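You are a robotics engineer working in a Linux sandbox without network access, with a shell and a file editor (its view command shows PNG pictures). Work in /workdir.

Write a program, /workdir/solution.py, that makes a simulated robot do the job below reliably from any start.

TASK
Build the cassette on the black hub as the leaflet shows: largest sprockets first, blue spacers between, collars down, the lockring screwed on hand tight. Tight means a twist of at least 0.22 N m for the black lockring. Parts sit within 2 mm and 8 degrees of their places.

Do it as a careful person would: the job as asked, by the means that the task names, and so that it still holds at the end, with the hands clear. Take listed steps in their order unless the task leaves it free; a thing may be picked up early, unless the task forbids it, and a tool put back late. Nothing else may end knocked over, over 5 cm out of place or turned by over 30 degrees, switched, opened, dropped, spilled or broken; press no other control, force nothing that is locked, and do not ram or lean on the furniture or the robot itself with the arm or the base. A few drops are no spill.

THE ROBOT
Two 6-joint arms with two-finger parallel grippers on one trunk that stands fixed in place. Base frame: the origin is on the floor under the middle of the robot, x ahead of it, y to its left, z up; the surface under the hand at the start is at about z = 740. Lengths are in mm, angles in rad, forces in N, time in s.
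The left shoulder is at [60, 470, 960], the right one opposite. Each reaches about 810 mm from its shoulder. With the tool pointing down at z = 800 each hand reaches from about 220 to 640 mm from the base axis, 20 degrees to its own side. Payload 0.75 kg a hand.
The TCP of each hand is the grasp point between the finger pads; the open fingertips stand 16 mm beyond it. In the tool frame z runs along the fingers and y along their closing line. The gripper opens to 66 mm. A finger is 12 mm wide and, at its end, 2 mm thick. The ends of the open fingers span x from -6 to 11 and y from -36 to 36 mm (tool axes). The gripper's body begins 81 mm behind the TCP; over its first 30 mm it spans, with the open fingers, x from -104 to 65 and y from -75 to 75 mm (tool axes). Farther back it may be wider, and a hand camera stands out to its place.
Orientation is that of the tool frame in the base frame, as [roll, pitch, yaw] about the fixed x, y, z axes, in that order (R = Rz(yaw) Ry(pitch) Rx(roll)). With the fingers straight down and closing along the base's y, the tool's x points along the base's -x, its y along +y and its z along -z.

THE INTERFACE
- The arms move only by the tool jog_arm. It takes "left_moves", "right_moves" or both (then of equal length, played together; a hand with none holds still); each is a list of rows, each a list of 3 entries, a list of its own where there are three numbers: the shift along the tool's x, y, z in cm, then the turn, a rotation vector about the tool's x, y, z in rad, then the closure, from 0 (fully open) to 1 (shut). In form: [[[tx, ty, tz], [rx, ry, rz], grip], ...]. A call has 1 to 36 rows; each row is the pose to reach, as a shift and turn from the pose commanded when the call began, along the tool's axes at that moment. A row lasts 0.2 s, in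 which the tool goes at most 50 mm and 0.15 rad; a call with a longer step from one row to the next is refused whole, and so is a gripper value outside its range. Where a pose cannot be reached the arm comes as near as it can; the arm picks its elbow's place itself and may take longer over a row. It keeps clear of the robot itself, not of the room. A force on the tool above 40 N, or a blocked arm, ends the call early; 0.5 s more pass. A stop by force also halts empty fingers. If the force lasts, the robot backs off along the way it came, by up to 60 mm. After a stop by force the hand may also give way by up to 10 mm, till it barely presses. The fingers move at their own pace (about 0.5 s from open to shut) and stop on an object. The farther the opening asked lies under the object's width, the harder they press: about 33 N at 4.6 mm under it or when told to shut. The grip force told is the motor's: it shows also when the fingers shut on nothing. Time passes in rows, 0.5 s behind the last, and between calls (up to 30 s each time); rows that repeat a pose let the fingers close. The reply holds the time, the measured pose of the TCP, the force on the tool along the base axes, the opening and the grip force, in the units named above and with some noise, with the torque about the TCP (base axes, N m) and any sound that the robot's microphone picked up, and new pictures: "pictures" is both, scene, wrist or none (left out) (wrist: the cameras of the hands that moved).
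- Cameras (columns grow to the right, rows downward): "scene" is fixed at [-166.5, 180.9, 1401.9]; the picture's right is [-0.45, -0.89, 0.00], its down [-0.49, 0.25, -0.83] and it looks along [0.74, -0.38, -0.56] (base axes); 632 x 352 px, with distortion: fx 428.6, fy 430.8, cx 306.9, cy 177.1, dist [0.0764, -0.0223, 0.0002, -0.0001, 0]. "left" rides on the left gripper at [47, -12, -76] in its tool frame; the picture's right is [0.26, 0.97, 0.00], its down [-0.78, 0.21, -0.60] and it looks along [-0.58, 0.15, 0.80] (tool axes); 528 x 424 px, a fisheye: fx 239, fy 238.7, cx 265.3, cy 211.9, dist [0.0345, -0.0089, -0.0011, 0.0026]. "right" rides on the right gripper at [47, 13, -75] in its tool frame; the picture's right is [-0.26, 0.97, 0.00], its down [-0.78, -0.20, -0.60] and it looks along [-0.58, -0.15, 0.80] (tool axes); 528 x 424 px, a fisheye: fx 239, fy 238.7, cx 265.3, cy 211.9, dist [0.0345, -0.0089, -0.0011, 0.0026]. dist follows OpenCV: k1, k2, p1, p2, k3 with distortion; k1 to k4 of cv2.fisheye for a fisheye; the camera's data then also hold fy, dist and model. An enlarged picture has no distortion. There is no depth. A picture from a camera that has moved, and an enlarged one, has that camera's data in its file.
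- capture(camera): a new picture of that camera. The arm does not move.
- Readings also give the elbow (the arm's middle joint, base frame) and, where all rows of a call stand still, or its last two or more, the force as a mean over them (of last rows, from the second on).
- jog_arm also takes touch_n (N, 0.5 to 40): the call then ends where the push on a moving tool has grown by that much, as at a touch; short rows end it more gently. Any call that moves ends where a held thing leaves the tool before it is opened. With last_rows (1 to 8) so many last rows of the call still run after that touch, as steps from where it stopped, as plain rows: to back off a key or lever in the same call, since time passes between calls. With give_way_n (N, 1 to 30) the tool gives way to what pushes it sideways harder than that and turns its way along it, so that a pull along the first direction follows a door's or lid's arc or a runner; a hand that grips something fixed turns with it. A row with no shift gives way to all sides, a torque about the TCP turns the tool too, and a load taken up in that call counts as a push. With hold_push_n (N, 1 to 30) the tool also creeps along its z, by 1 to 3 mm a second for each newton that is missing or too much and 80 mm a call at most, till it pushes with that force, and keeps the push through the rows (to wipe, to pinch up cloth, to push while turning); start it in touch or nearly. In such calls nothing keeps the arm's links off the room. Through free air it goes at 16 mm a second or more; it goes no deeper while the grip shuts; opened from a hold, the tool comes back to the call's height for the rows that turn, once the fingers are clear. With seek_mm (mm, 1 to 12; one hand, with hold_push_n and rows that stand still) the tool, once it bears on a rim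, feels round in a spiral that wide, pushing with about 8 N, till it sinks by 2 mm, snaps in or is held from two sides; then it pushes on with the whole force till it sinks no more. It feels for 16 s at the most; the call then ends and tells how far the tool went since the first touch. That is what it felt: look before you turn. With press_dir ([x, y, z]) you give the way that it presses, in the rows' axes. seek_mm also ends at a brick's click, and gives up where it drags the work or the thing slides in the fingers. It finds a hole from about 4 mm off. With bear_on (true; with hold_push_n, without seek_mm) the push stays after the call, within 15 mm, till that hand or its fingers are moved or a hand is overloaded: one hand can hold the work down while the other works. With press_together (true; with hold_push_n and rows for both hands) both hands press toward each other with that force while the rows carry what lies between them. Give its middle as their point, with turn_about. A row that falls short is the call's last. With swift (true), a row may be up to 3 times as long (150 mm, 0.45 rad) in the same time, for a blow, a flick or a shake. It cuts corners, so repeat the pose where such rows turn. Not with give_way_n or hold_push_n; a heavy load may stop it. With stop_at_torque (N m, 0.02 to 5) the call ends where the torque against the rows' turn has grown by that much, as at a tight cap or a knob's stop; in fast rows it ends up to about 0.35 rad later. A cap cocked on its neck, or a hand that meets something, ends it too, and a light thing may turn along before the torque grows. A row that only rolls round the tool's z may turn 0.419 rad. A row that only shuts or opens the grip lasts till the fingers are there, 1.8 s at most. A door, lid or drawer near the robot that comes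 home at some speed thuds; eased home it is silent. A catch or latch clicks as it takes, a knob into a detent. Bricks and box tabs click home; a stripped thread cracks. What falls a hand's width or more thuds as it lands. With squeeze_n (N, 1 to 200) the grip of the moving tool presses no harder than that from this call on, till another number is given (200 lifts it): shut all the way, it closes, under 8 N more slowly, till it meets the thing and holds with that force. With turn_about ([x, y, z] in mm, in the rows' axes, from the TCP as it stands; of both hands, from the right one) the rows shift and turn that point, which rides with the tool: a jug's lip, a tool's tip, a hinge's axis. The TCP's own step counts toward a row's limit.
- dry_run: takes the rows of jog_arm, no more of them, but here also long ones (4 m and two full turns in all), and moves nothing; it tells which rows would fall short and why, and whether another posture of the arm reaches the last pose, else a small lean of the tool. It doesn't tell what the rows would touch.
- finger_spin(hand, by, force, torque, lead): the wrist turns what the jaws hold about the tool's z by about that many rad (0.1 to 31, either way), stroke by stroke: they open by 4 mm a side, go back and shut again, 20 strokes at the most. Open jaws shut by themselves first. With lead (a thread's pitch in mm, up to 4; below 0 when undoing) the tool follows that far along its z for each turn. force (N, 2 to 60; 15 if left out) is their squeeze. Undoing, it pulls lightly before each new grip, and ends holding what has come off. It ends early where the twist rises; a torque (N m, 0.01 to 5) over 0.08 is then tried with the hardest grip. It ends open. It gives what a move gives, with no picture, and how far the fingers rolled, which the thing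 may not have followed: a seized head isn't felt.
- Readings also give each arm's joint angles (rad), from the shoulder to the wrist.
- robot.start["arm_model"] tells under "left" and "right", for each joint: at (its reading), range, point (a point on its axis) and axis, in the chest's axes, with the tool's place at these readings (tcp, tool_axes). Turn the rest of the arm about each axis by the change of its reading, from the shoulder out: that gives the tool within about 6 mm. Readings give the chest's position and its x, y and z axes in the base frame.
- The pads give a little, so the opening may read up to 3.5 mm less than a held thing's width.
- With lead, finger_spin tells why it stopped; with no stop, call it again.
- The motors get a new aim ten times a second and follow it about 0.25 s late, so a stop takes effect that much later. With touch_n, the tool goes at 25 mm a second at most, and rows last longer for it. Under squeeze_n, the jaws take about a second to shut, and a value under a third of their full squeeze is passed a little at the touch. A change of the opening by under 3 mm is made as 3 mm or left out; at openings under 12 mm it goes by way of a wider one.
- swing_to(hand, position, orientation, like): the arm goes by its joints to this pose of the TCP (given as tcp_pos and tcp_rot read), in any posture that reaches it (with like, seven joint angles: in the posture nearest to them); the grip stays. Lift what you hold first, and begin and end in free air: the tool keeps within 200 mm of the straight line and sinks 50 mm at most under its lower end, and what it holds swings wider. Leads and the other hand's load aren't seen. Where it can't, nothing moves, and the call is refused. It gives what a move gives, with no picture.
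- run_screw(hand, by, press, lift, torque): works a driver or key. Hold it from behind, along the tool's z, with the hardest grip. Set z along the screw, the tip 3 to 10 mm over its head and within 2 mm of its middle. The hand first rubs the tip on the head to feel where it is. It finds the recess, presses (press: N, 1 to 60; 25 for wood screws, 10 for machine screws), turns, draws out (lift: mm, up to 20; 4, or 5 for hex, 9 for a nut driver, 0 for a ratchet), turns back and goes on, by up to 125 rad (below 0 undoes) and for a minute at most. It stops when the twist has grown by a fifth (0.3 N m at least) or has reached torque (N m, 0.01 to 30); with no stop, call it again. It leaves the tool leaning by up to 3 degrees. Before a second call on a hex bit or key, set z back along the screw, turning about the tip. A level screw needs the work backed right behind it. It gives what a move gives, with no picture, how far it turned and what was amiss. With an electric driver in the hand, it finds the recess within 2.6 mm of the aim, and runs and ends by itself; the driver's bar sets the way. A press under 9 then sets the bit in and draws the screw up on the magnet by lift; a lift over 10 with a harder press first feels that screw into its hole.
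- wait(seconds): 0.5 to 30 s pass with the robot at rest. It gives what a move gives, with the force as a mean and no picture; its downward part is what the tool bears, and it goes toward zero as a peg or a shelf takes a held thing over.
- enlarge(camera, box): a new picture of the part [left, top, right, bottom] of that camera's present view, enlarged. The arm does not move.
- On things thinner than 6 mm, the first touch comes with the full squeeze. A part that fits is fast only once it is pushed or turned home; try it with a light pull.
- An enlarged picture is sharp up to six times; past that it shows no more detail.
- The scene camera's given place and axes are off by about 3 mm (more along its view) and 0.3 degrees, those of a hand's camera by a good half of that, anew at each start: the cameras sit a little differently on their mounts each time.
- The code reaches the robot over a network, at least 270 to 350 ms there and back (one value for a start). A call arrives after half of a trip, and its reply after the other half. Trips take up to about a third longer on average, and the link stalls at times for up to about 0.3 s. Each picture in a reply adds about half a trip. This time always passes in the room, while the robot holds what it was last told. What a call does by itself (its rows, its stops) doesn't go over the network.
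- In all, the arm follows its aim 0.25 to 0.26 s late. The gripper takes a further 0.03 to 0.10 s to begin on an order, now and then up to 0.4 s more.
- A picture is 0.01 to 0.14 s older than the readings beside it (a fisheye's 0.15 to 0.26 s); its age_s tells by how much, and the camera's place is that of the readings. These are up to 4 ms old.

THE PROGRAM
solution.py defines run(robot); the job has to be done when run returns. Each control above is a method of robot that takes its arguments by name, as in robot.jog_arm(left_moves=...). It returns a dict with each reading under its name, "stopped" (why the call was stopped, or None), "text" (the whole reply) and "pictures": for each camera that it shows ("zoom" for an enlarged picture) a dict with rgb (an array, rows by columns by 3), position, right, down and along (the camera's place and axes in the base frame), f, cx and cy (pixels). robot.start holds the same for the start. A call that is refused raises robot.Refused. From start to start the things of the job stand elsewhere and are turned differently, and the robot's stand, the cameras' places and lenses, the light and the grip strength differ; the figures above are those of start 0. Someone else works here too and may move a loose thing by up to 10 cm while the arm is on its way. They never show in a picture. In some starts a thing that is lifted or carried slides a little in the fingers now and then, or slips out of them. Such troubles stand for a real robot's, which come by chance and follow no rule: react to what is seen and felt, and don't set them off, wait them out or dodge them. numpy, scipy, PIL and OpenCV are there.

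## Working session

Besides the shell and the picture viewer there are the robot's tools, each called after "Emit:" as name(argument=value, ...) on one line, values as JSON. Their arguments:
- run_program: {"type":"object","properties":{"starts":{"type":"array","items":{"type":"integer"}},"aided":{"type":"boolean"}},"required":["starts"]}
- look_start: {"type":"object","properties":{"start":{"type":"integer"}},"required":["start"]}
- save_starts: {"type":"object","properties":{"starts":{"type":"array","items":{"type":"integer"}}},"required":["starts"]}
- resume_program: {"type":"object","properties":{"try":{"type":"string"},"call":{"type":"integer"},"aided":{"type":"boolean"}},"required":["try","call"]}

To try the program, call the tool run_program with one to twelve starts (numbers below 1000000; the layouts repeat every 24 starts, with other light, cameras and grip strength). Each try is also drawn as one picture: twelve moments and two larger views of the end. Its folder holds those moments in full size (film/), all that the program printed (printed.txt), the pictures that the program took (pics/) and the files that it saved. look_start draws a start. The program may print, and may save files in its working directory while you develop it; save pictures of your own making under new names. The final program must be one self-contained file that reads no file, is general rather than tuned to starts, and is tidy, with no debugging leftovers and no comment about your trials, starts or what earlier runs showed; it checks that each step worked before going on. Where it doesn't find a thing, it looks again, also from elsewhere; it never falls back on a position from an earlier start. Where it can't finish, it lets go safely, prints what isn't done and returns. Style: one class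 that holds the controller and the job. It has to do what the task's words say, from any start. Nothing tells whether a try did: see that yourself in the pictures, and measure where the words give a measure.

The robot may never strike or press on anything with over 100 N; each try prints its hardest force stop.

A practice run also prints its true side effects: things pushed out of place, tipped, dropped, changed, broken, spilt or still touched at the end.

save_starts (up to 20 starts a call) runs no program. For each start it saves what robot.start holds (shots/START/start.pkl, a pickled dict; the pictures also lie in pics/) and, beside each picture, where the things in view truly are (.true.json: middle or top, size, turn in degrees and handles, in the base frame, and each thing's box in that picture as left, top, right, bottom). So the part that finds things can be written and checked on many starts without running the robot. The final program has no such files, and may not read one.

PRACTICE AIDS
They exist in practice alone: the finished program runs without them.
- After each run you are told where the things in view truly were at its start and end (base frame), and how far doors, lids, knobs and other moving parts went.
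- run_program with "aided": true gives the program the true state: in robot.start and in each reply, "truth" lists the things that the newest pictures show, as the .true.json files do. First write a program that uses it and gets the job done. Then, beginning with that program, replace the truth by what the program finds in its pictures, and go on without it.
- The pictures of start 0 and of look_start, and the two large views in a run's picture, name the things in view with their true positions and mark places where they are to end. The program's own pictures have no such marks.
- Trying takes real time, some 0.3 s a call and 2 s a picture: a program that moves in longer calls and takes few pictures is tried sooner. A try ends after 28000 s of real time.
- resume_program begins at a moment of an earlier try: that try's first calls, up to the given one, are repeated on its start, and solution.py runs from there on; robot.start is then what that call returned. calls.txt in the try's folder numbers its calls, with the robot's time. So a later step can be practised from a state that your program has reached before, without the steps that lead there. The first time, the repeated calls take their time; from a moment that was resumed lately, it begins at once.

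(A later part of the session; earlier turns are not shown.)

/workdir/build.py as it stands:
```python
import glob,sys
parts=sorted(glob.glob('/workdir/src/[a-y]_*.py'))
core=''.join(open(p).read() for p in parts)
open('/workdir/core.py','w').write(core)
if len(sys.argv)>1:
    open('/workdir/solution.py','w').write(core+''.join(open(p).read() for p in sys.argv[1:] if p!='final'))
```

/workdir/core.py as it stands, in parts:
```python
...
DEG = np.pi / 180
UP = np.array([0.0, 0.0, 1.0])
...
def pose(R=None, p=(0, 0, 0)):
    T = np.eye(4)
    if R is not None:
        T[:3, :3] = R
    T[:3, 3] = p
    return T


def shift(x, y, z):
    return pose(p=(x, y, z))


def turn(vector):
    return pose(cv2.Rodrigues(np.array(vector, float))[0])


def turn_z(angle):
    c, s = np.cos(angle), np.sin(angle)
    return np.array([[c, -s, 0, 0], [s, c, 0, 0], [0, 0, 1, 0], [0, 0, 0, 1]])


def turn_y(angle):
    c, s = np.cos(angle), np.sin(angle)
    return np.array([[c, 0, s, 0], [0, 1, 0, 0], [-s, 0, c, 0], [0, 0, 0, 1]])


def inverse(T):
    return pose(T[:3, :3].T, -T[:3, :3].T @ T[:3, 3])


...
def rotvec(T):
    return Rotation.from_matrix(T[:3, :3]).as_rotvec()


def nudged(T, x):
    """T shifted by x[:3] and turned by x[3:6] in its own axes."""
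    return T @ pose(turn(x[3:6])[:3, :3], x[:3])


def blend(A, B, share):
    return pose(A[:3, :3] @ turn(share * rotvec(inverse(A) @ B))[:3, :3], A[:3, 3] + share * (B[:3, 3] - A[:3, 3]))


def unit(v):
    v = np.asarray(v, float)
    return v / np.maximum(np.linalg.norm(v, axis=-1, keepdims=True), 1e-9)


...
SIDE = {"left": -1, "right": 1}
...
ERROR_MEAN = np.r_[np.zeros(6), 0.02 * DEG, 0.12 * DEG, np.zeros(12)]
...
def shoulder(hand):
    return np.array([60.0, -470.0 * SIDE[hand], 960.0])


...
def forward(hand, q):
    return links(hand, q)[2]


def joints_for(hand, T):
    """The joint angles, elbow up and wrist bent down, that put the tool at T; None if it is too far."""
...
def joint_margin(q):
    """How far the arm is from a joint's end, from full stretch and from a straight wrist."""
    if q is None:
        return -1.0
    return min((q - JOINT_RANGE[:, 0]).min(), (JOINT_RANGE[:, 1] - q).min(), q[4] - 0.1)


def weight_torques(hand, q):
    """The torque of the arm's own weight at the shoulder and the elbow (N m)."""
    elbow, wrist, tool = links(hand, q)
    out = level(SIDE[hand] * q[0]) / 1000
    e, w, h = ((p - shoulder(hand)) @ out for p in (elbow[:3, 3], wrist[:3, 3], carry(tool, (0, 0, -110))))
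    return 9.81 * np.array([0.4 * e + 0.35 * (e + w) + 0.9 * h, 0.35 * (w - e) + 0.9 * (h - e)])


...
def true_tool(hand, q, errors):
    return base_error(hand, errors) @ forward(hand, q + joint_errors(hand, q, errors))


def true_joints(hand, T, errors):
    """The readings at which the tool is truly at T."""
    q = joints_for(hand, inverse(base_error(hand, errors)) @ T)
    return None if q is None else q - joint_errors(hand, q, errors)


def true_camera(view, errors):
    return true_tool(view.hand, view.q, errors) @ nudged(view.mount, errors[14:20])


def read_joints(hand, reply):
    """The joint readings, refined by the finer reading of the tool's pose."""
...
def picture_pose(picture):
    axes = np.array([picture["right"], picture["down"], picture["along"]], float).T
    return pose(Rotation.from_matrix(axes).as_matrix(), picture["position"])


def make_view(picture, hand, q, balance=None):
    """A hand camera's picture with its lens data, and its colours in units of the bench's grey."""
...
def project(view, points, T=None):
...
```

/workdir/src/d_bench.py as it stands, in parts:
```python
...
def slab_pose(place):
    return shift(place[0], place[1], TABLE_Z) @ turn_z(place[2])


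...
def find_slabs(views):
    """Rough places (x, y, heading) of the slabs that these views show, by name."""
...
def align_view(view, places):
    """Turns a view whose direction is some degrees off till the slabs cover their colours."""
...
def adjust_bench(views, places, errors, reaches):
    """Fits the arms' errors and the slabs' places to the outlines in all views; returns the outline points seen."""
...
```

```bash
cd /workdir; cat > src/m_job.py <<'E'


# ---------------------------------------------------------------- the robot and the job

POINT_DOWN = turn_y(np.pi)
OPEN_WIDTH = 66.0


class CassetteJob:
    """Holds the robot, what is known about the bench and the arms, and the steps of the job."""

    def __init__(self, robot):
        self.robot = robot
        self.reply = robot.start
        self.errors = {hand: ERROR_MEAN.copy() for hand in SIDE}
        self.places = {}
        self.arms = {}
        for hand in SIDE:
            q = read_joints(hand, robot.start)
            self.arms[hand] = Record(q=q, aim=q.copy(), closure=0.0, in_step=False,
                                     rising=np.array([-0.15, 0.02, 0.0, -0.15, -0.15, -0.2]) * DEG,
                                     falling=np.array([0.15, 0.3, 0.18, 0.2, 0.25, 0.2]) * DEG,
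                                     mount=inverse(forward(hand, q)) @ picture_pose(robot.start["pictures"][hand]))

    # ------------------------------------------------------------ moving

    def note(self, reply):
        self.reply = reply
        for hand, arm in self.arms.items():
            arm.q = read_joints(hand, reply)
        return reply

    def tool(self, hand):
        return true_tool(hand, self.arms[hand].q, self.errors[hand])

    def joints(self, hand, T):
        return true_joints(hand, T, self.errors[hand])

    def lag_scale(self, hand, q):
        """Friction and sag at the shoulder and the elbow grow with the weight that they bear."""
        return np.r_[1.0, np.maximum(weight_torques(hand, q), 1.0), 1.0, 1.0, 1.0]

    def play(self, hand, aims, **options):
        """Sends the arm through these joint aims, one a row.  False if a call ended early."""
        arm = self.arms[hand]
        for k in range(0, len(aims), 18):
            part, origin = aims[k:k + 18], inverse(forward(hand, arm.aim))
            steps = [origin @ forward(hand, aim) for aim in part]
            rows = [[(step[:3, 3] / 10).tolist(), rotvec(step).tolist(), arm.closure] for step in steps]
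            reply = self.note(self.robot.jog_arm(**{hand + "_moves": rows}, **options))
            arm.aim = part[-1]
            if reply["stopped"] or any("out of reach" in key for key in reply):
                arm.aim = arm.q - (arm.rising + arm.falling) / 2 * self.lag_scale(hand, arm.q)
                arm.in_step = False
                return False
        return True

    def take_step(self, hand):
        """Gives the arm an absolute aim, so that later relative rows start from a known one."""
        arm = self.arms[hand]
        T = forward(hand, arm.aim)
        self.note(self.robot.swing_to(hand=hand, position=T[:3, 3].tolist(), like=np.insert(arm.aim, 2, 0).tolist(),
                                      orientation=Rotation.from_matrix(T[:3, :3]).as_euler("xyz").tolist()))
        arm.in_step = True

    def follow(self, hand, path, learn=True, rest=True):
        """Makes the joints themselves run through path: each aim leads its joint by the lag that friction causes."""
        arm = self.arms[hand]
        start, aims, before = arm.q.copy(), [], arm.q
        lag = arm.q - arm.aim
        for q in path:
            scale, way = self.lag_scale(hand, q), np.sign(q - before) * (np.abs(q - before) > 1e-5)
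            lag = np.where(way > 0, arm.rising * scale, np.where(way < 0, arm.falling * scale, lag))
            if not aims:
                aims.append(before - lag)
            aims.append(q - lag)
            before = q
        aims = self.spaced(hand, [arm.aim] + aims)
        if not self.play(hand, aims):
            return False
        if learn:
            self.learn_lags(hand, start, way)
        if rest:
            return self.play(hand, [arm.q - (arm.rising + arm.falling) / 2 * scale])
        return True

    def learn_lags(self, hand, start, way):
        arm = self.arms[hand]
        lag = (arm.q - arm.aim) / self.lag_scale(hand, arm.q)
        moved = (arm.q - start) * way > 0.08 * DEG
        arm.rising += np.where(way > 0, np.where(moved | (lag < arm.rising), 0.5, 0), 0) * (lag - arm.rising)
        arm.falling += np.where(way < 0, np.where(moved | (lag > arm.falling), 0.5, 0), 0) * (lag - arm.falling)

    @staticmethod
    def spaced(hand, aims):
        """The aims after the first, with more put between those that are too far apart for one row."""
        out = []
        for a, b in zip(aims, aims[1:]):
            step = inverse(forward(hand, a)) @ forward(hand, b)
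            count = int(max(np.linalg.norm(step[:3, 3]) / 42, np.linalg.norm(rotvec(step)) / 0.135)) + 1
            out += [a + (b - a) * (k + 1) / count for k in range(count)]
        return out

    def swing(self, hand, q, pace=1.0):
        """Goes to q along a straight line of the joints, starting and ending gently."""
        start = self.arms[hand].q
        poses = [forward(hand, start + (q - start) * share) for share in np.linspace(0, 1, 9)]
        steps = [inverse(a) @ b for a, b in zip(poses, poses[1:])]
        longest = max(max(np.linalg.norm(s[:3, 3]) / 36, np.linalg.norm(rotvec(s)) / 0.125) for s in steps)
        count = int(max(8 * longest, np.abs(q - start).max() / 0.14) / pace) + 1
        shares = np.cumsum(np.r_[0.3, 0.7, np.ones(count - 1), 0.6, 0.25, 0.08])
        return self.follow(hand, [start + (q - start) * share / shares[-1] for share in shares])

    def glide(self, hand, goal, step=5.0, **options):
        """Takes the tool straight to goal, by so many mm a row."""
        start = self.tool(hand)
        off = inverse(start) @ goal
        count = int(max(np.linalg.norm(off[:3, 3]), 200 * np.linalg.norm(rotvec(off))) / step) + 1
        path = [self.joints(hand, blend(start, goal, (k + 1) / count)) for k in range(count)]
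        return self.follow(hand, path, **options)

    def grip(self, hand, width, **options):
        arm = self.arms[hand]
        arm.closure = float(np.clip(1 - width / OPEN_WIDTH, 0, 1))
        self.play(hand, [arm.aim] * 3, **options)
        return self.reply[hand + "_opening"]

    def park_joints(self, hand):
        return joints_for(hand, shift(300, -420 * SIDE[hand], 1080) @ POINT_DOWN)

    # ------------------------------------------------------------ looking

    def camera(self, hand):
        arm = self.arms[hand]
        return self.tool(hand) @ nudged(arm.mount, self.errors[hand][14:20])

    def look(self, hand):
        arm = self.arms[hand]
        view = make_view(self.robot.capture(camera=hand)["pictures"][hand], hand, arm.q)
        arm.balance, arm.lens = view.balance, view
        view.T = true_camera(view, self.errors[hand])
        return view

    def zoom(self, hand, point, radius):
        """An enlarged picture of the ball of this radius about point."""
        arm = self.arms[hand]
        T = self.camera(hand)
        sight = unit(point - T[:3, 3])
        across = unit(np.cross(sight, T[:3, 1]))
        angles = np.arange(8)[:, None] * np.pi / 4
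        pixels = project(arm.lens, point + radius * (np.cos(angles) * across + np.sin(angles) * np.cross(sight, across)), T)
        size = np.array(arm.lens.rgb.shape[1::-1])
        box = np.r_[np.clip(pixels.min(0), 0, size - 40), np.clip(pixels.max(0), 40, size)]
        picture = self.robot.enlarge(camera=hand, box=[int(round(v)) for v in box])["pictures"]["zoom"]
        view = make_view(picture, hand, arm.q, arm.balance)
        view.T = true_camera(view, self.errors[hand])
        return view

    def look_joints(self, hand, point, sight, distance, roll=0.0, above=0.0):
        """Joints that put the camera so far from point, looking along sight with point above the picture's middle."""
        sight = unit(sight)
        across = unit(np.cross(sight, (0.3, 0.2, 0.1)))
        eye = pose(np.c_[across, np.cross(sight, across), sight], point - distance * sight)
        to_tool = turn((-above, 0, 0)) @ inverse(self.arms[hand].mount)
        options = [self.joints(hand, eye @ turn_z(angle) @ to_tool) for angle in np.arange(0, 360, 6) * DEG]
        options = [q for q in options if joint_margin(q) > 0.12 and abs(q[3]) < 2]
        return min(options, key=lambda q: abs(q[5] - roll) + 0.4 * abs(q[3]), default=None)

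    def survey(self):
        """Finds the board, the holder and the hub's foot, and calibrates each arm on them."""
        views = []
        for hand in ("left", "right"):
            self.take_step(hand)
        self.swing("left", self.park_joints("left"))
        self.swing("right", self.joints("right", shift(350, -140, 1080) @ POINT_DOWN))
        views.append(self.look("right"))
        self.places = find_slabs(views)
        adjust_bench(views, self.places, self.errors, (12, 8, 5, 3))
        foot = slab_pose(self.places["foot"])[:3, 3]
        for hand, name in (("right", "board"), ("left", "holder")):
            point = (foot + slab_pose(self.places[name])[:3, 3]) / 2
            out = unit((point - shoulder(hand)) * (1, 1, 0))
            side = np.cross(UP, out) * SIDE[hand]
            for lean, sideways, distance, roll in ((0.3, 0, 340, 0), (0.5, 0.5, 340, 1.3), (1.1, 0, 340, 0.2),
                                                   (0.5, -0.5, 340, -1.3), (0.15, 0, 300, -2.2)):
                q = self.look_joints(hand, point, lean * out + sideways * side - UP, distance, roll, 18 * DEG)
                if q is None:
                    continue
                self.swing(hand, q)
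                views.append(self.look(hand))
                align_view(views[-1], self.places)
                self.seen = adjust_bench(views, self.places, self.errors, (8, 4, 2.5))
            self.swing(hand, self.park_joints(hand))
E
cat > src/z_dev.py <<'E'


import pickle, traceback
np.set_printoptions(linewidth=200, suppress=True, precision=2)
LOG = []
OUT = open('dev.txt', 'w')
def say(*a):
    print(*a, file=OUT, flush=True)
class Spy:
    def __init__(self, robot):
        self._r = robot; self.start = robot.start; self.Refused = robot.Refused; self.n = 0
    def __getattr__(self, name):
        def call(**k):
            r = getattr(self._r, name)(**k); self.n += 1
            LOG.append((name, k, {a: b for a, b in r.items() if a not in ('text', 'pictures')}))
            if r.get('stopped') or any('reach' in a for a in r): say('call', self.n, name, 'STOP', r.get('stopped'), [(a, r[a]) for a in r if 'reach' in a])
            return r
        return call
VIEWS = []
def dev(job_steps):
    def run(robot):
        job = CassetteJob(Spy(robot))
        for name in ('look', 'zoom'):
            def wrapped(*a, _f=getattr(job, name), **k):
                v = _f(*a, **k); d = dict(vars(v)); d['rgb'] = np.clip(v.rgb * v.balance + 0.5, 0, 255).astype('u1'); d['call'] = job.robot.n
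                d['tools'] = {h: job.tool(h) for h in SIDE}; d['open'] = {h: job.reply[h + '_opening'] for h in SIDE}
                VIEWS.append(d); return v
            setattr(job, name, wrapped)
        try:
            job_steps(job)
        except Exception:
            print(traceback.format_exc()[-1500:])
        pickle.dump(dict(log=LOG, views=VIEWS, errors=job.errors, places=job.places), open('log.pkl', 'wb'))
    return run
E
cat > x1.py <<'E'
def steps(j):
    j.survey(); say(j.seen); say(j.places); say(j.errors)
    # gripper shape: the right hand seen by the left camera
    for width in (66, 0):
        j.grip('right', width)
        for yaw in (0, 90):
            T = shift(330, -60, 960) @ turn_z((yaw - 45) * DEG) @ POINT_DOWN
            j.swing('right', j.joints('right', T))
            j.swing('left', j.look_joints('left', T[:3, 3] + (0, 0, 60), (1, -1, -0.25), 290, 0, 15 * DEG))
            j.look('left'); j.zoom('left', T[:3, 3] + (0, 0, 70), 125); j.zoom('left', j.tool('right')[:3, 3], 45)
    j.look('right')
    j.grip('right', 66); j.swing('right', j.park_joints('right'))
    H = slab_pose(j.places['holder']); u = H[:3, 0]; v = H[:3, 1]
    for sight, d, c in ((-UP + 0.0 * u, 260, 0), (-UP + 1.0 * u, 260, 0), (-UP + 0.5 * u + 0.5 * v, 240, 0), (-UP + 2 * v, 260, 0)):
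        P = H[:3, 3] + 50 * UP
        q = j.look_joints('left', P, sight, d, 0, 15 * DEG)
        if q is None: say('none', sight); continue
        j.swing('left', q); j.look('left'); j.zoom('left', P - 45 * u, 70); j.zoom('left', P + 50 * u + 15 * UP, 80)
    j.swing('left', j.park_joints('left'))
    P = H[:3, 3] + 60 * UP + 50 * u
    j.swing('right', j.look_joints('right', P, -UP - u, 260, 0, 15 * DEG)); j.look('right'); j.zoom('right', P, 80)
    # fine positioning
    for hand, T in (('right', shift(590, -330, 900) @ turn_z(0.3) @ POINT_DOWN), ('left', shift(450, 0, 980) @ turn_z(-0.4) @ pose(np.array([[0, 0, 1], [1, 0, 0], [0, 1, 0.]])))):
        j.swing(hand, j.park_joints(hand)); j.swing(hand, j.joints(hand, shift(0, 0, 25) @ T))
        rng = np.random.default_rng(0)
        for k in range(5):
            G = shift(*rng.uniform(-1, 1, 3) * (4, 4, 10)) @ T
            for i in range(5):
                j.glide(hand, G, 4); A = j.tool(hand); a = j.arms[hand]
                say(hand, k, A[:3, 3] - G[:3, 3], rotvec(A @ inverse(G)) / DEG, (a.q - j.joints(hand, G)) / DEG, a.rising / DEG, a.falling / DEG)
        j.swing(hand, j.park_joints(hand))
run = dev(steps)
E
python3 build.py src/z_dev.py x1.py
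```

```text
(no output)
```

Emit:
run_program(starts=[0], aided=true)

```text
start 0: the program ran to its end; ended at 370 s after 228 calls; force stops 0; side effects: none; picture: runs/010_start0/film.png
truly, at the start (base frame, mm): sprocket cluster middle [429.0, 17.0, 812.0], turned 105.0 degrees; blue spacer middle [427.0, -197.0, 763.0], turned -98.0 degrees; twenty-one-tooth sprocket middle [405.0, 94.0, 794.0], turned 15.0 degrees; blue spacer middle [404.0, -365.0, 763.0], turned -98.0 degrees; nineteen-tooth sprocket middle [437.0, -21.0, 790.0], turned 15.0 degrees; blue spacer middle [499.0, -292.0, 763.0], turned -98.0 degrees; seventeen-tooth sprocket middle [396.0, 133.0, 786.0], turned 15.0 degrees; fifteen-tooth sprocket middle [418.0, 57.0, 782.0], turned -75.0 degrees; thirteen-tooth sprocket middle [510.0, -208.0, 764.0], turned -98.0 degrees; eleven-tooth sprocket middle [416.0, -281.0, 764.0], turned -98.0 degrees; black lockring middle [488.0, -377.0, 757.0], turned -98.0 degrees; sprocket holder middle [418.0, 56.0, 759.0], turned -75.0 degrees; peg board middle [457.0, -287.0, 752.0], turned -98.0 degrees
truly, at the end (base frame, mm): sprocket cluster middle [429.0, 17.0, 812.0], turned 105.0 degrees; blue spacer middle [427.0, -197.0, 763.0], turned -98.0 degrees; twenty-one-tooth sprocket middle [405.0, 94.0, 794.0], turned 15.0 degrees; blue spacer middle [404.0, -365.0, 763.0], turned -98.0 degrees; nineteen-tooth sprocket middle [437.0, -21.0, 790.0], turned 15.0 degrees; blue spacer middle [499.0, -292.0, 763.0], turned -98.0 degrees; seventeen-tooth sprocket middle [396.0, 133.0, 786.0], turned 15.0 degrees; fifteen-tooth sprocket middle [418.0, 57.0, 782.0], turned -75.0 degrees; thirteen-tooth sprocket middle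 [510.0, -208.0, 764.0], turned -98.0 degrees; eleven-tooth sprocket middle [416.0, -281.0, 764.0], turned -98.0 degrees; black lockring middle [488.0, -377.0, 757.0], turned -98.0 degrees; peg board middle [457.0, -287.0, 752.0], turned -98.0 degrees; new ratchet ring middle [470.0, 550.0, 744.0], turned -90.0 degrees; black freehub body middle [500.0, 615.0, 760.0], turned -90.0 degrees; ratchet spring middle [540.0, 550.0, 743.0], turned -90.0 degrees
```

```bash
cd /workdir && ls && cat runs/010_start0/dev.txt | head -100 && ls runs/010_start0/pics | head -80 && cat x1.py
```

```text
a.txt
b.txt
build.py
core.py
err0.py
err1.py
fit0.py
hubs.py
lib0.py
m.py
mont.py
pics
pl.py
runs
shots
solution.py
src
start0
t1.py
t2.py
tab.py
unw.py
v
x1.py
[{'board': 57, 'holder': 62, 'foot': 36}, {'board': 63, 'holder': 34, 'foot': 26}, {'board': 43, 'holder': 45, 'foot': 32}, {'board': 54, 'holder': 5, 'foot': 31}, {'board': 49, 'holder': 29, 'foot': 46}, {'board': 56, 'holder': 14, 'foot': 36}, {'board': 54, 'holder': 42, 'foot': 36}, {'board': 42, 'holder': 43, 'foot': 46}, {'board': 37, 'holder': 34, 'foot': 4}, {'board': 55, 'holder': 41, 'foot': 44}, {'board': 53, 'holder': 49, 'foot': 37}]
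{'board': array([ 468.43, -285.42,   -1.71]), 'holder': array([431.71,  57.55,  -1.32]), 'foot': array([ 522.3 , -104.63,   -1.57])}
{'left': array([-0.  , -0.01,  0.  , -0.01, -0.06, -0.05,  0.  ,  0.  , -0.43, -3.89, -7.97, -0.  ,  0.  ,  0.  , -0.22, -0.31, -0.15, -0.01,  0.01,  0.  ]), 'right': array([-0.01, -0.01,  0.  ,  0.02, -0.06, -0.01,  0.  , -0.  ,  0.4 ,  3.9 , -2.27, -0.  ,  0.  , -0.  ,  1.05, -0.01,  2.42,  0.  ,  0.  ,  0.  ])}
right 0 [-0.43  0.48  1.22] [ 0.19  0.22 -0.15] [-0.03  0.03 -0.29  0.24  0.42  0.09] [-0.11  0.05 -0.03 -0.15 -0.11 -0.23] [0.15 0.42 0.16 0.16 0.35 0.34]
right 0 [1.62 0.87 6.66] [ 0.39 -0.76  0.05] [-0.02 -0.54 -0.28  0.2  -0.01 -0.1 ] [-0.11  0.05 -0.07 -0.15 -0.11 -0.23] [0.15 0.39 0.16 0.24 0.47 0.28]
right 0 [-2.18 -0.29 -0.73] [-0.24  0.35  0.21] [ 0.08 -0.19  0.49 -0.15  0.1  -0.1 ] [-0.07  0.04  0.   -0.15 -0.06 -0.28] [0.15 0.39 0.16 0.16 0.47 0.28]
right 0 [ 1.5   0.74 -1.09] [ 0.25 -0.39 -0.15] [-0.02  0.08  0.07  0.15 -0.58  0.11] [-0.07  0.04  0.   -0.07 -0.06 -0.23] [0.14 0.39 0.16 0.16 0.24 0.28]
right 0 [0.99 0.37 4.41] [ 0.06 -0.31  0.27] [ 0.02 -0.17 -0.53 -0.02  0.39 -0.25] [-0.07  0.04  0.   -0.07  0.09 -0.23] [0.14 0.38 0.09 0.18 0.24 0.15]
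right 1 [1.45 0.68 3.42] [ 0.19 -1.01 -0.18] [ 0.06 -0.65  0.53 -0.07 -0.91  0.24] [-0.05  0.04  0.03 -0.11 -0.23 -0.11] [0.14 0.35 0.09 0.18 0.24 0.15]
right 1 [-1.15  0.32  0.52] [ 0.07 -0.03 -0.2 ] [ 0.04 -0.34  0.52  0.06 -0.22  0.24] [-0.05  0.03  0.03 -0.09 -0.39 -0.11] [0.17 0.35 0.14 0.18 0.24 0.25]
right 1 [-1.67 -0.9  -3.16] [-0.28  0.72  0.4 ] [-0.01  0.32  0.02 -0.09  0.43 -0.4 ] [-0.05  0.04  0.03 -0.09 -0.24 -0.11] [0.18 0.35 0.16 0.1  0.24 0.11]
right 1 [0.59 0.03 1.67] [-0.02 -0.31 -0.09] [ 0.02 -0.17 -0.   -0.09 -0.12  0.12] [-0.05  0.04  0.03 -0.14 -0.24 -0.05] [0.18 0.34 0.14 0.1  0.33 0.11]
right 1 [-1.59 -0.96 -2.12] [ 0.08  0.3  -0.08] [-0.11 -0.16  0.71  0.15 -0.28 -0.05] [-0.05  0.03  0.12 -0.1  -0.31 -0.05] [0.15 0.34 0.14 0.1  0.33 0.08]
right 2 [-1.16 -0.5  -2.59] [ 0.02  0.49 -0.11] [-0.07  0.19  0.15  0.14  0.12  0.02] [-0.05  0.04  0.12 -0.1  -0.19 -0.05] [0.12 0.34 0.17 0.15 0.33 0.1 ]
right 2 [1.84 0.48 2.1 ] [ 0.13 -0.6   0.01] [ 0.01 -0.13 -0.17 -0.03 -0.31  0.01] [-0.05  0.04  0.12 -0.1  -0.19 -0.05] [0.12 0.34 0.14 0.14 0.29 0.1 ]
right 2 [ 0.88  0.12 -0.27] [ 0.01 -0.14  0.01] [ 0.    0.12 -0.17 -0.03 -0.09 -0.  ] [-0.05  0.04  0.1  -0.13 -0.33 -0.05] [0.13 0.34 0.14 0.14 0.29 0.05]
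right 2 [ 0.5  -0.42  2.82] [ 0.1  -0.22  0.02] [-0.07 -0.21 -0.15  0.04  0.12 -0.09] [-0.05  0.04  0.09 -0.13 -0.31 -0.1 ] [0.13 0.33 0.14 0.14 0.29 0.05]
right 2 [ 0.87 -0.52  0.36] [-0.   -0.14  0.03] [-0.06  0.06 -0.18 -0.04 -0.01 -0.09] [-0.08  0.04  0.06 -0.13 -0.31 -0.15] [0.13 0.33 0.14 0.14 0.24 0.05]
right 3 [ 0.27  0.31 -0.92] [-0.06  0.04  0.08] [ 0.04  0.18 -0.16 -0.05  0.03 -0.04] [-0.07  0.05  0.04 -0.16 -0.31 -0.17] [0.13 0.33 0.14 0.14 0.26 0.05]
right 3 [ 1.38 -0.68  1.78] [ 0.22 -0.23 -0.1 ] [-0.16 -0.01 -0.33  0.16  0.06 -0.08] [-0.07  0.05 -0.01  0.02 -0.31 -0.21] [0.04 0.34 0.14 0.14 0.29 0.05]
right 3 [ 0.03 -0.47 -0.76] [-0.24 -0.01 -0.08] [ 0.04  0.06  0.04 -0.24 -0.05  0.15] [-0.08  0.05 -0.    0.02 -0.31 -0.16] [0.04 0.34 0.14 0.1  0.21 0.05]
right 3 [ 0.16 -0.39  1.84] [-0.24 -0.   -0.08] [ 0.04  0.01 -0.36 -0.24  0.42  0.15] [-0.08  0.05 -0.   -0.1   0.02 -0.16] [0.07 0.34 0.08 0.1  0.21 0.13]
right 3 [1.04 0.95 2.07] [ 0.17 -0.28 -0.11] [ 0.04 -0.03 -0.33  0.09  0.05  0.14] [-0.08  0.05 -0.05 -0.05  0.02 -0.16] [0.09 0.34 0.08 0.1  0.33 0.2 ]
right 4 [0.52 1.52 2.38] [ 0.02 -0.64 -0.04] [ 0.19 -0.43  0.34 -0.13 -0.53  0.24] [-0.08  0.05 -0.05 -0.05 -0.3  -0.16] [0.19 0.32 0.14 0.08 0.33 0.32]
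right 4 [-0.78 -0.59  0.7 ] [-0.02  0.04 -0.06] [-0.04 -0.23  0.28 -0.01 -0.01  0.02] [-0.08  0.04 -0.05 -0.07 -0.49 -0.16] [0.17 0.32 0.18 0.08 0.33 0.33]
right 4 [-1.18  0.09  0.68] [0.07 0.49 0.33] [-0.03  0.12 -0.35  0.18  0.69 -0.38] [-0.1   0.04 -0.05  0.02 -0.42 -0.16] [0.17 0.32 0.2  0.08 0.33 0.14]
right 4 [-0.14 -0.03 -0.05] [-0.12  0.07 -0.08] [ 0.03  0.06 -0.09 -0.1   0.13  0.12] [-0.1   0.04 -0.05  0.02 -0.42 -0.1 ] [0.17 0.32 0.2  0.12 0.34 0.14]
right 4 [ 0.06 -0.76  0.61] [-0.16  0.01 -0.09] [-0.02 -0.   -0.11 -0.15  0.16  0.08] [-0.1   0.04 -0.06 -0.03 -0.42 -0.1 ] [0.18 0.33 0.2  0.12 0.41 0.2 ]
left 0 [-1.03 -0.47 -0.28] [-0.08  0.36 -0.34] [ 0.03 -0.21  0.22 -0.11 -0.42  0.28] [-0.1   0.03  0.01 -0.2  -0.42 -0.34] [-0.02  0.49  0.11  0.34  0.08 -0.02]
left 0 [-0.72  0.76 -2.11] [-0.13  0.25  0.01] [ 0.04  0.05  0.29 -0.02  0.09  0.44] [-0.1   0.03  0.01 -0.2  -0.38 -0.34] [0.01 0.49 0.15 0.34 0.08 0.26]
left 0 [-0.32  1.48 10.88] [-1.08 -0.29  0.01] [-0.05 -1.24  0.26  0.01 -0.07  0.27] [-0.1   0.03  0.01 -0.15 -0.38 -0.34] [-0.01  0.41  0.18  0.34  0.05  0.38]
left 0 [ 0.35  0.55 -2.16] [ 0.49 -0.18  0.16] [-0.02  0.26  0.02  0.    0.24 -0.35] [-0.11  0.05  0.01 -0.15 -0.28 -0.34] [-0.01  0.41  0.19  0.29  0.05  0.27]
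left 0 [0.23 0.01 5.71] [-0.55 -0.3  -0.04] [-0.04 -0.49 -0.06 -0.14  0.01  0.13] [-0.14  0.05  0.01 -0.15 -0.28 -0.25] [-0.01  0.39  0.19  0.19  0.06  0.27]
left 1 [0.77 0.88 2.89] [-0.24  0.    0.34] [-0.02 -0.26 -0.15  0.48  0.02 -0.32] [-0.17  0.05 -0.02  0.09 -0.28 -0.25] [-0.01  0.37  0.19  0.19  0.03  0.02]
left 1 [ 0.01  0.03 -2.32] [0.09 0.22 0.12] [ 0.04  0.21 -0.03  0.24  0.02 -0.02] [-0.17  0.06 -0.03  0.09 -0.28 -0.21] [-0.01  0.37  0.19  0.27  0.04  0.02]
left 1 [-0.58  0.41  1.13] [-0.06 -0.05 -0.18] [-0.02 -0.25  0.26 -0.25 -0.06  0.19] [-0.17  0.06  0.01  0.09 -0.28 -0.14] [-0.01  0.36  0.19  0.21 -0.02  0.02]
left 1 [-0.34  0.41  0.9 ] [-0.11 -0.   -0.09] [-0.02 -0.19  0.18 -0.14 -0.04  0.17] [-0.17  0.04  0.01  0.02 -0.29 -0.14] [-0.01  0.36  0.22  0.21 -0.02  0.11]
left 1 [0.2  0.01 0.12] [-0.09  0.07  0.07] [ 0.    0.01 -0.07  0.13 -0.02 -0.01] [-0.18  0.04  0.01 -0.   -0.31 -0.14] [-0.01  0.36  0.21  0.21 -0.02  0.15]
left 2 [-0.87 -0.5   0.6 ] [-0.17  0.01  0.07] [ 0.16 -0.02 -0.06  0.23  0.14 -0.02] [-0.18  0.04  0.01 -0.   -0.25 -0.17] [ 0.07  0.36  0.21  0.32 -0.02  0.15]
left 2 [-0.31 -0.12 -1.41] [0.1  0.08 0.14] [ 0.09  0.16 -0.05  0.25  0.12 -0.15] [-0.18  0.05 -0.   -0.   -0.25 -0.2 ] [0.13 0.36 0.21 0.4  0.04 0.15]
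left 2 [-0.32 -0.02 -0.65] [0.13 0.01 0.14] [ 0.09  0.08 -0.04  0.26  0.11 -0.25] [-0.18  0.05 -0.01 -0.   -0.25 -0.32] [0.18 0.37 0.21 0.58 0.1  0.15]
left 2 [-0.47  0.14  2.4 ] [-0.18 -0.18 -0.13] [ 0.   -0.28  0.14 -0.22  0.03  0.13] [-0.18  0.05 -0.   -0.   -0.25 -0.31] [0.18 0.35 0.21 0.46 0.11 0.15]
left 2 [0.79 0.91 0.73] [-0.16  0.09  0.05] [-0.13 -0.15  0.08 -0.03 -0.12  0.15] [-0.18  0.04 -0.   -0.09 -0.25 -0.31] [0.12 0.35 0.23 0.46 0.06 0.26]
left 3 [-0.13 -1.16  0.73] [-0.23 -0.01 -0.06] [ 0.07  0.07 -0.23  0.02 -0.01  0.09] [-0.18  0.04 -0.   -0.09 -0.23 -0.26] [0.15 0.35 0.19 0.47 0.06 0.26]
left 3 [ 0.56 -0.54  1.47] [ 0.31 -0.29 -0.12] [-0.07 -0.05 -0.14 -0.2  -0.12 -0.4 ] [-0.18  0.04 -0.02 -0.09 -0.25 -0.26] [0.11 0.35 0.19 0.37 0.06 0.13]
left 3 [-0.4   0.93 -1.75] [-0.11  0.24 -0.09] [-0.05 -0.03  0.34 -0.19 -0.03  0.5 ] [-0.21  0.04  0.01 -0.18 -0.28 -0.11] [0.11 0.35 0.19 0.37 0.06 0.13]
left 3 [-0.72  0.41 -1.73] [-0.12  0.28 -0.11] [ 0.02 -0.01  0.27 -0.09 -0.06  0.44] [-0.21  0.04  0.01 -0.27 -0.3  -0.11] [0.11 0.35 0.23 0.37 0.06 0.37]
left 3 [-0.27  1.57 -1.78] [0.25 0.14 0.26] [ 0.02 -0.01  0.27  0.3   0.14 -0.19] [-0.21  0.04  0.01 -0.12 -0.22 -0.11] [0.13 0.35 0.27 0.37 0.06 0.27]
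left 4 [-0.78 -0.6   0.96] [ 0.06 -0.06  0.35] [ 0.25  0.04 -0.28  0.7   0.26 -0.65] [-0.09  0.04  0.01  0.16 -0.22 -0.11] [0.13 0.36 0.23 0.37 0.28 0.07]
left 4 [-0.67 -0.4   1.36] [-0.16 -0.   -0.28] [ 0.   -0.22  0.14 -0.28 -0.17  0.26] [-0.09  0.04  0.02  0.16 -0.22 -0.12] [0.14 0.35 0.23 0.37 0.19 0.07]
left 4 [1.51 0.61 0.21] [-0.16  0.17  0.11] [-0.17 -0.   -0.13  0.1  -0.19  0.07] [-0.09  0.04  0.02  0.16 -0.31 -0.12] [0.08 0.35 0.21 0.37 0.19 0.12]
left 4 [ 0.47  1.02 -0.62] [ 0.08 -0.03  0.27] [-0.02  0.06  0.04  0.19  0.21 -0.14] [-0.1   0.04  0.03  0.16 -0.18 -0.12] [0.08 0.35 0.21 0.38 0.19 0.16]
left 4 [-0.44 -0.21  0.99] [-0.08 -0.09 -0.1 ] [ 0.03 -0.1   0.05 -0.12  0.01  0.08] [-0.1   0.04  0.03  0.16 -0.18 -0.07] [0.08 0.34 0.22 0.33 0.21 0.16]
000_left.json
000_left.png
000_right.json
000_right.png
000_scene.json
000_scene.png
008_right.json
008_right.png
012_right.json
012_right.png
017_right.json
017_right.png
022_right.json
022_right.png
027_right.json
027_right.png
031_right.json
031_right.png
040_left.json
040_left.png
045_left.json
045_left.png
050_left.json
050_left.png
055_left.json
055_left.png
059_left.json
059_left.png
072_left.json
072_left.png
073_zoom.json
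073_zoom.png
074_zoom.json
074_zoom.png
080_left.json
080_left.png
081_zoom.json
081_zoom.png
082_zoom.json
082_zoom.png
090_left.json
090_left.png
091_zoom.json
091_zoom.png
092_zoom.json
092_zoom.png
098_left.json
098_left.png
099_zoom.json
099_zoom.png
100_zoom.json
100_zoom.png
101_right.json
101_right.png
110_left.json
110_left.png
111_zoom.json
111_zoom.png
112_zoom.json
112_zoom.png
115_left.json
115_left.png
116_zoom.json
116_zoom.png
117_zoom.json
117_zoom.png
122_left.json
122_left.png
123_zoom.json
123_zoom.png
124_zoom.json
124_zoom.png
127_left.json
127_left.png
128_zoom.json
128_zoom.png
129_zoom.json
129_zoom.png
137_right.json
137_right.png
def steps(j):
    j.survey(); say(j.seen); say(j.places); say(j.errors)
    # gripper shape: the right hand seen by the left camera
    for width in (66, 0):
        j.grip('right', width)
        for yaw in (0, 90):
            T = shift(330, -60, 960) @ turn_z((yaw - 45) * DEG) @ POINT_DOWN
            j.swing('right', j.joints('right', T))
            j.swing('left', j.look_joints('left', T[:3, 3] + (0, 0, 60), (1, -1, -0.25), 290, 0, 15 * DEG))
            j.look('left'); j.zoom('left', T[:3, 3] + (0, 0, 70), 125); j.zoom('left', j.tool('right')[:3, 3], 45)
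    j.look('right')
    j.grip('right', 66); j.swing('right', j.park_joints('right'))
    H = slab_pose(j.places['holder']); u = H[:3, 0]; v = H[:3, 1]
    for sight, d, c in ((-UP + 0.0 * u, 260, 0), (-UP + 1.0 * u, 260, 0), (-UP + 0.5 * u + 0.5 * v, 240, 0), (-UP + 2 * v, 260, 0)):
        P = H[:3, 3] + 50 * UP
        q = j.look_joints('left', P, sight, d, 0, 15 * DEG)
        if q is None: say('none', sight); continue
        j.swing('left', q); j.look('left'); j.zoom('left', P - 45 * u, 70); j.zoom('left', P + 50 * u + 15 * UP, 80)
    j.swing('left', j.park_joints('left'))
    P = H[:3, 3] + 60 * UP + 50 * u
    j.swing('right', j.look_joints('right', P, -UP - u, 260, 0, 15 * DEG)); j.look('right'); j.zoom('right', P, 80)
    # fine positioning
    for hand, T in (('right', shift(590, -330, 900) @ turn_z(0.3) @ POINT_DOWN), ('left', shift(450, 0, 980) @ turn_z(-0.4) @ pose(np.array([[0, 0, 1], [1, 0, 0], [0, 1, 0.]])))):
        j.swing(hand, j.park_joints(hand)); j.swing(hand, j.joints(hand, shift(0, 0, 25) @ T))
        rng = np.random.default_rng(0)
        for k in range(5):
            G = shift(*rng.uniform(-1, 1, 3) * (4, 4, 10)) @ T
            for i in range(5):
                j.glide(hand, G, 4); A = j.tool(hand); a = j.arms[hand]
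                say(hand, k, A[:3, 3] - G[:3, 3], rotvec(A @ inverse(G)) / DEG, (a.q - j.joints(hand, G)) / DEG, a.rising / DEG, a.falling / DEG)
        j.swing(hand, j.park_joints(hand))
run = dev(steps)
```

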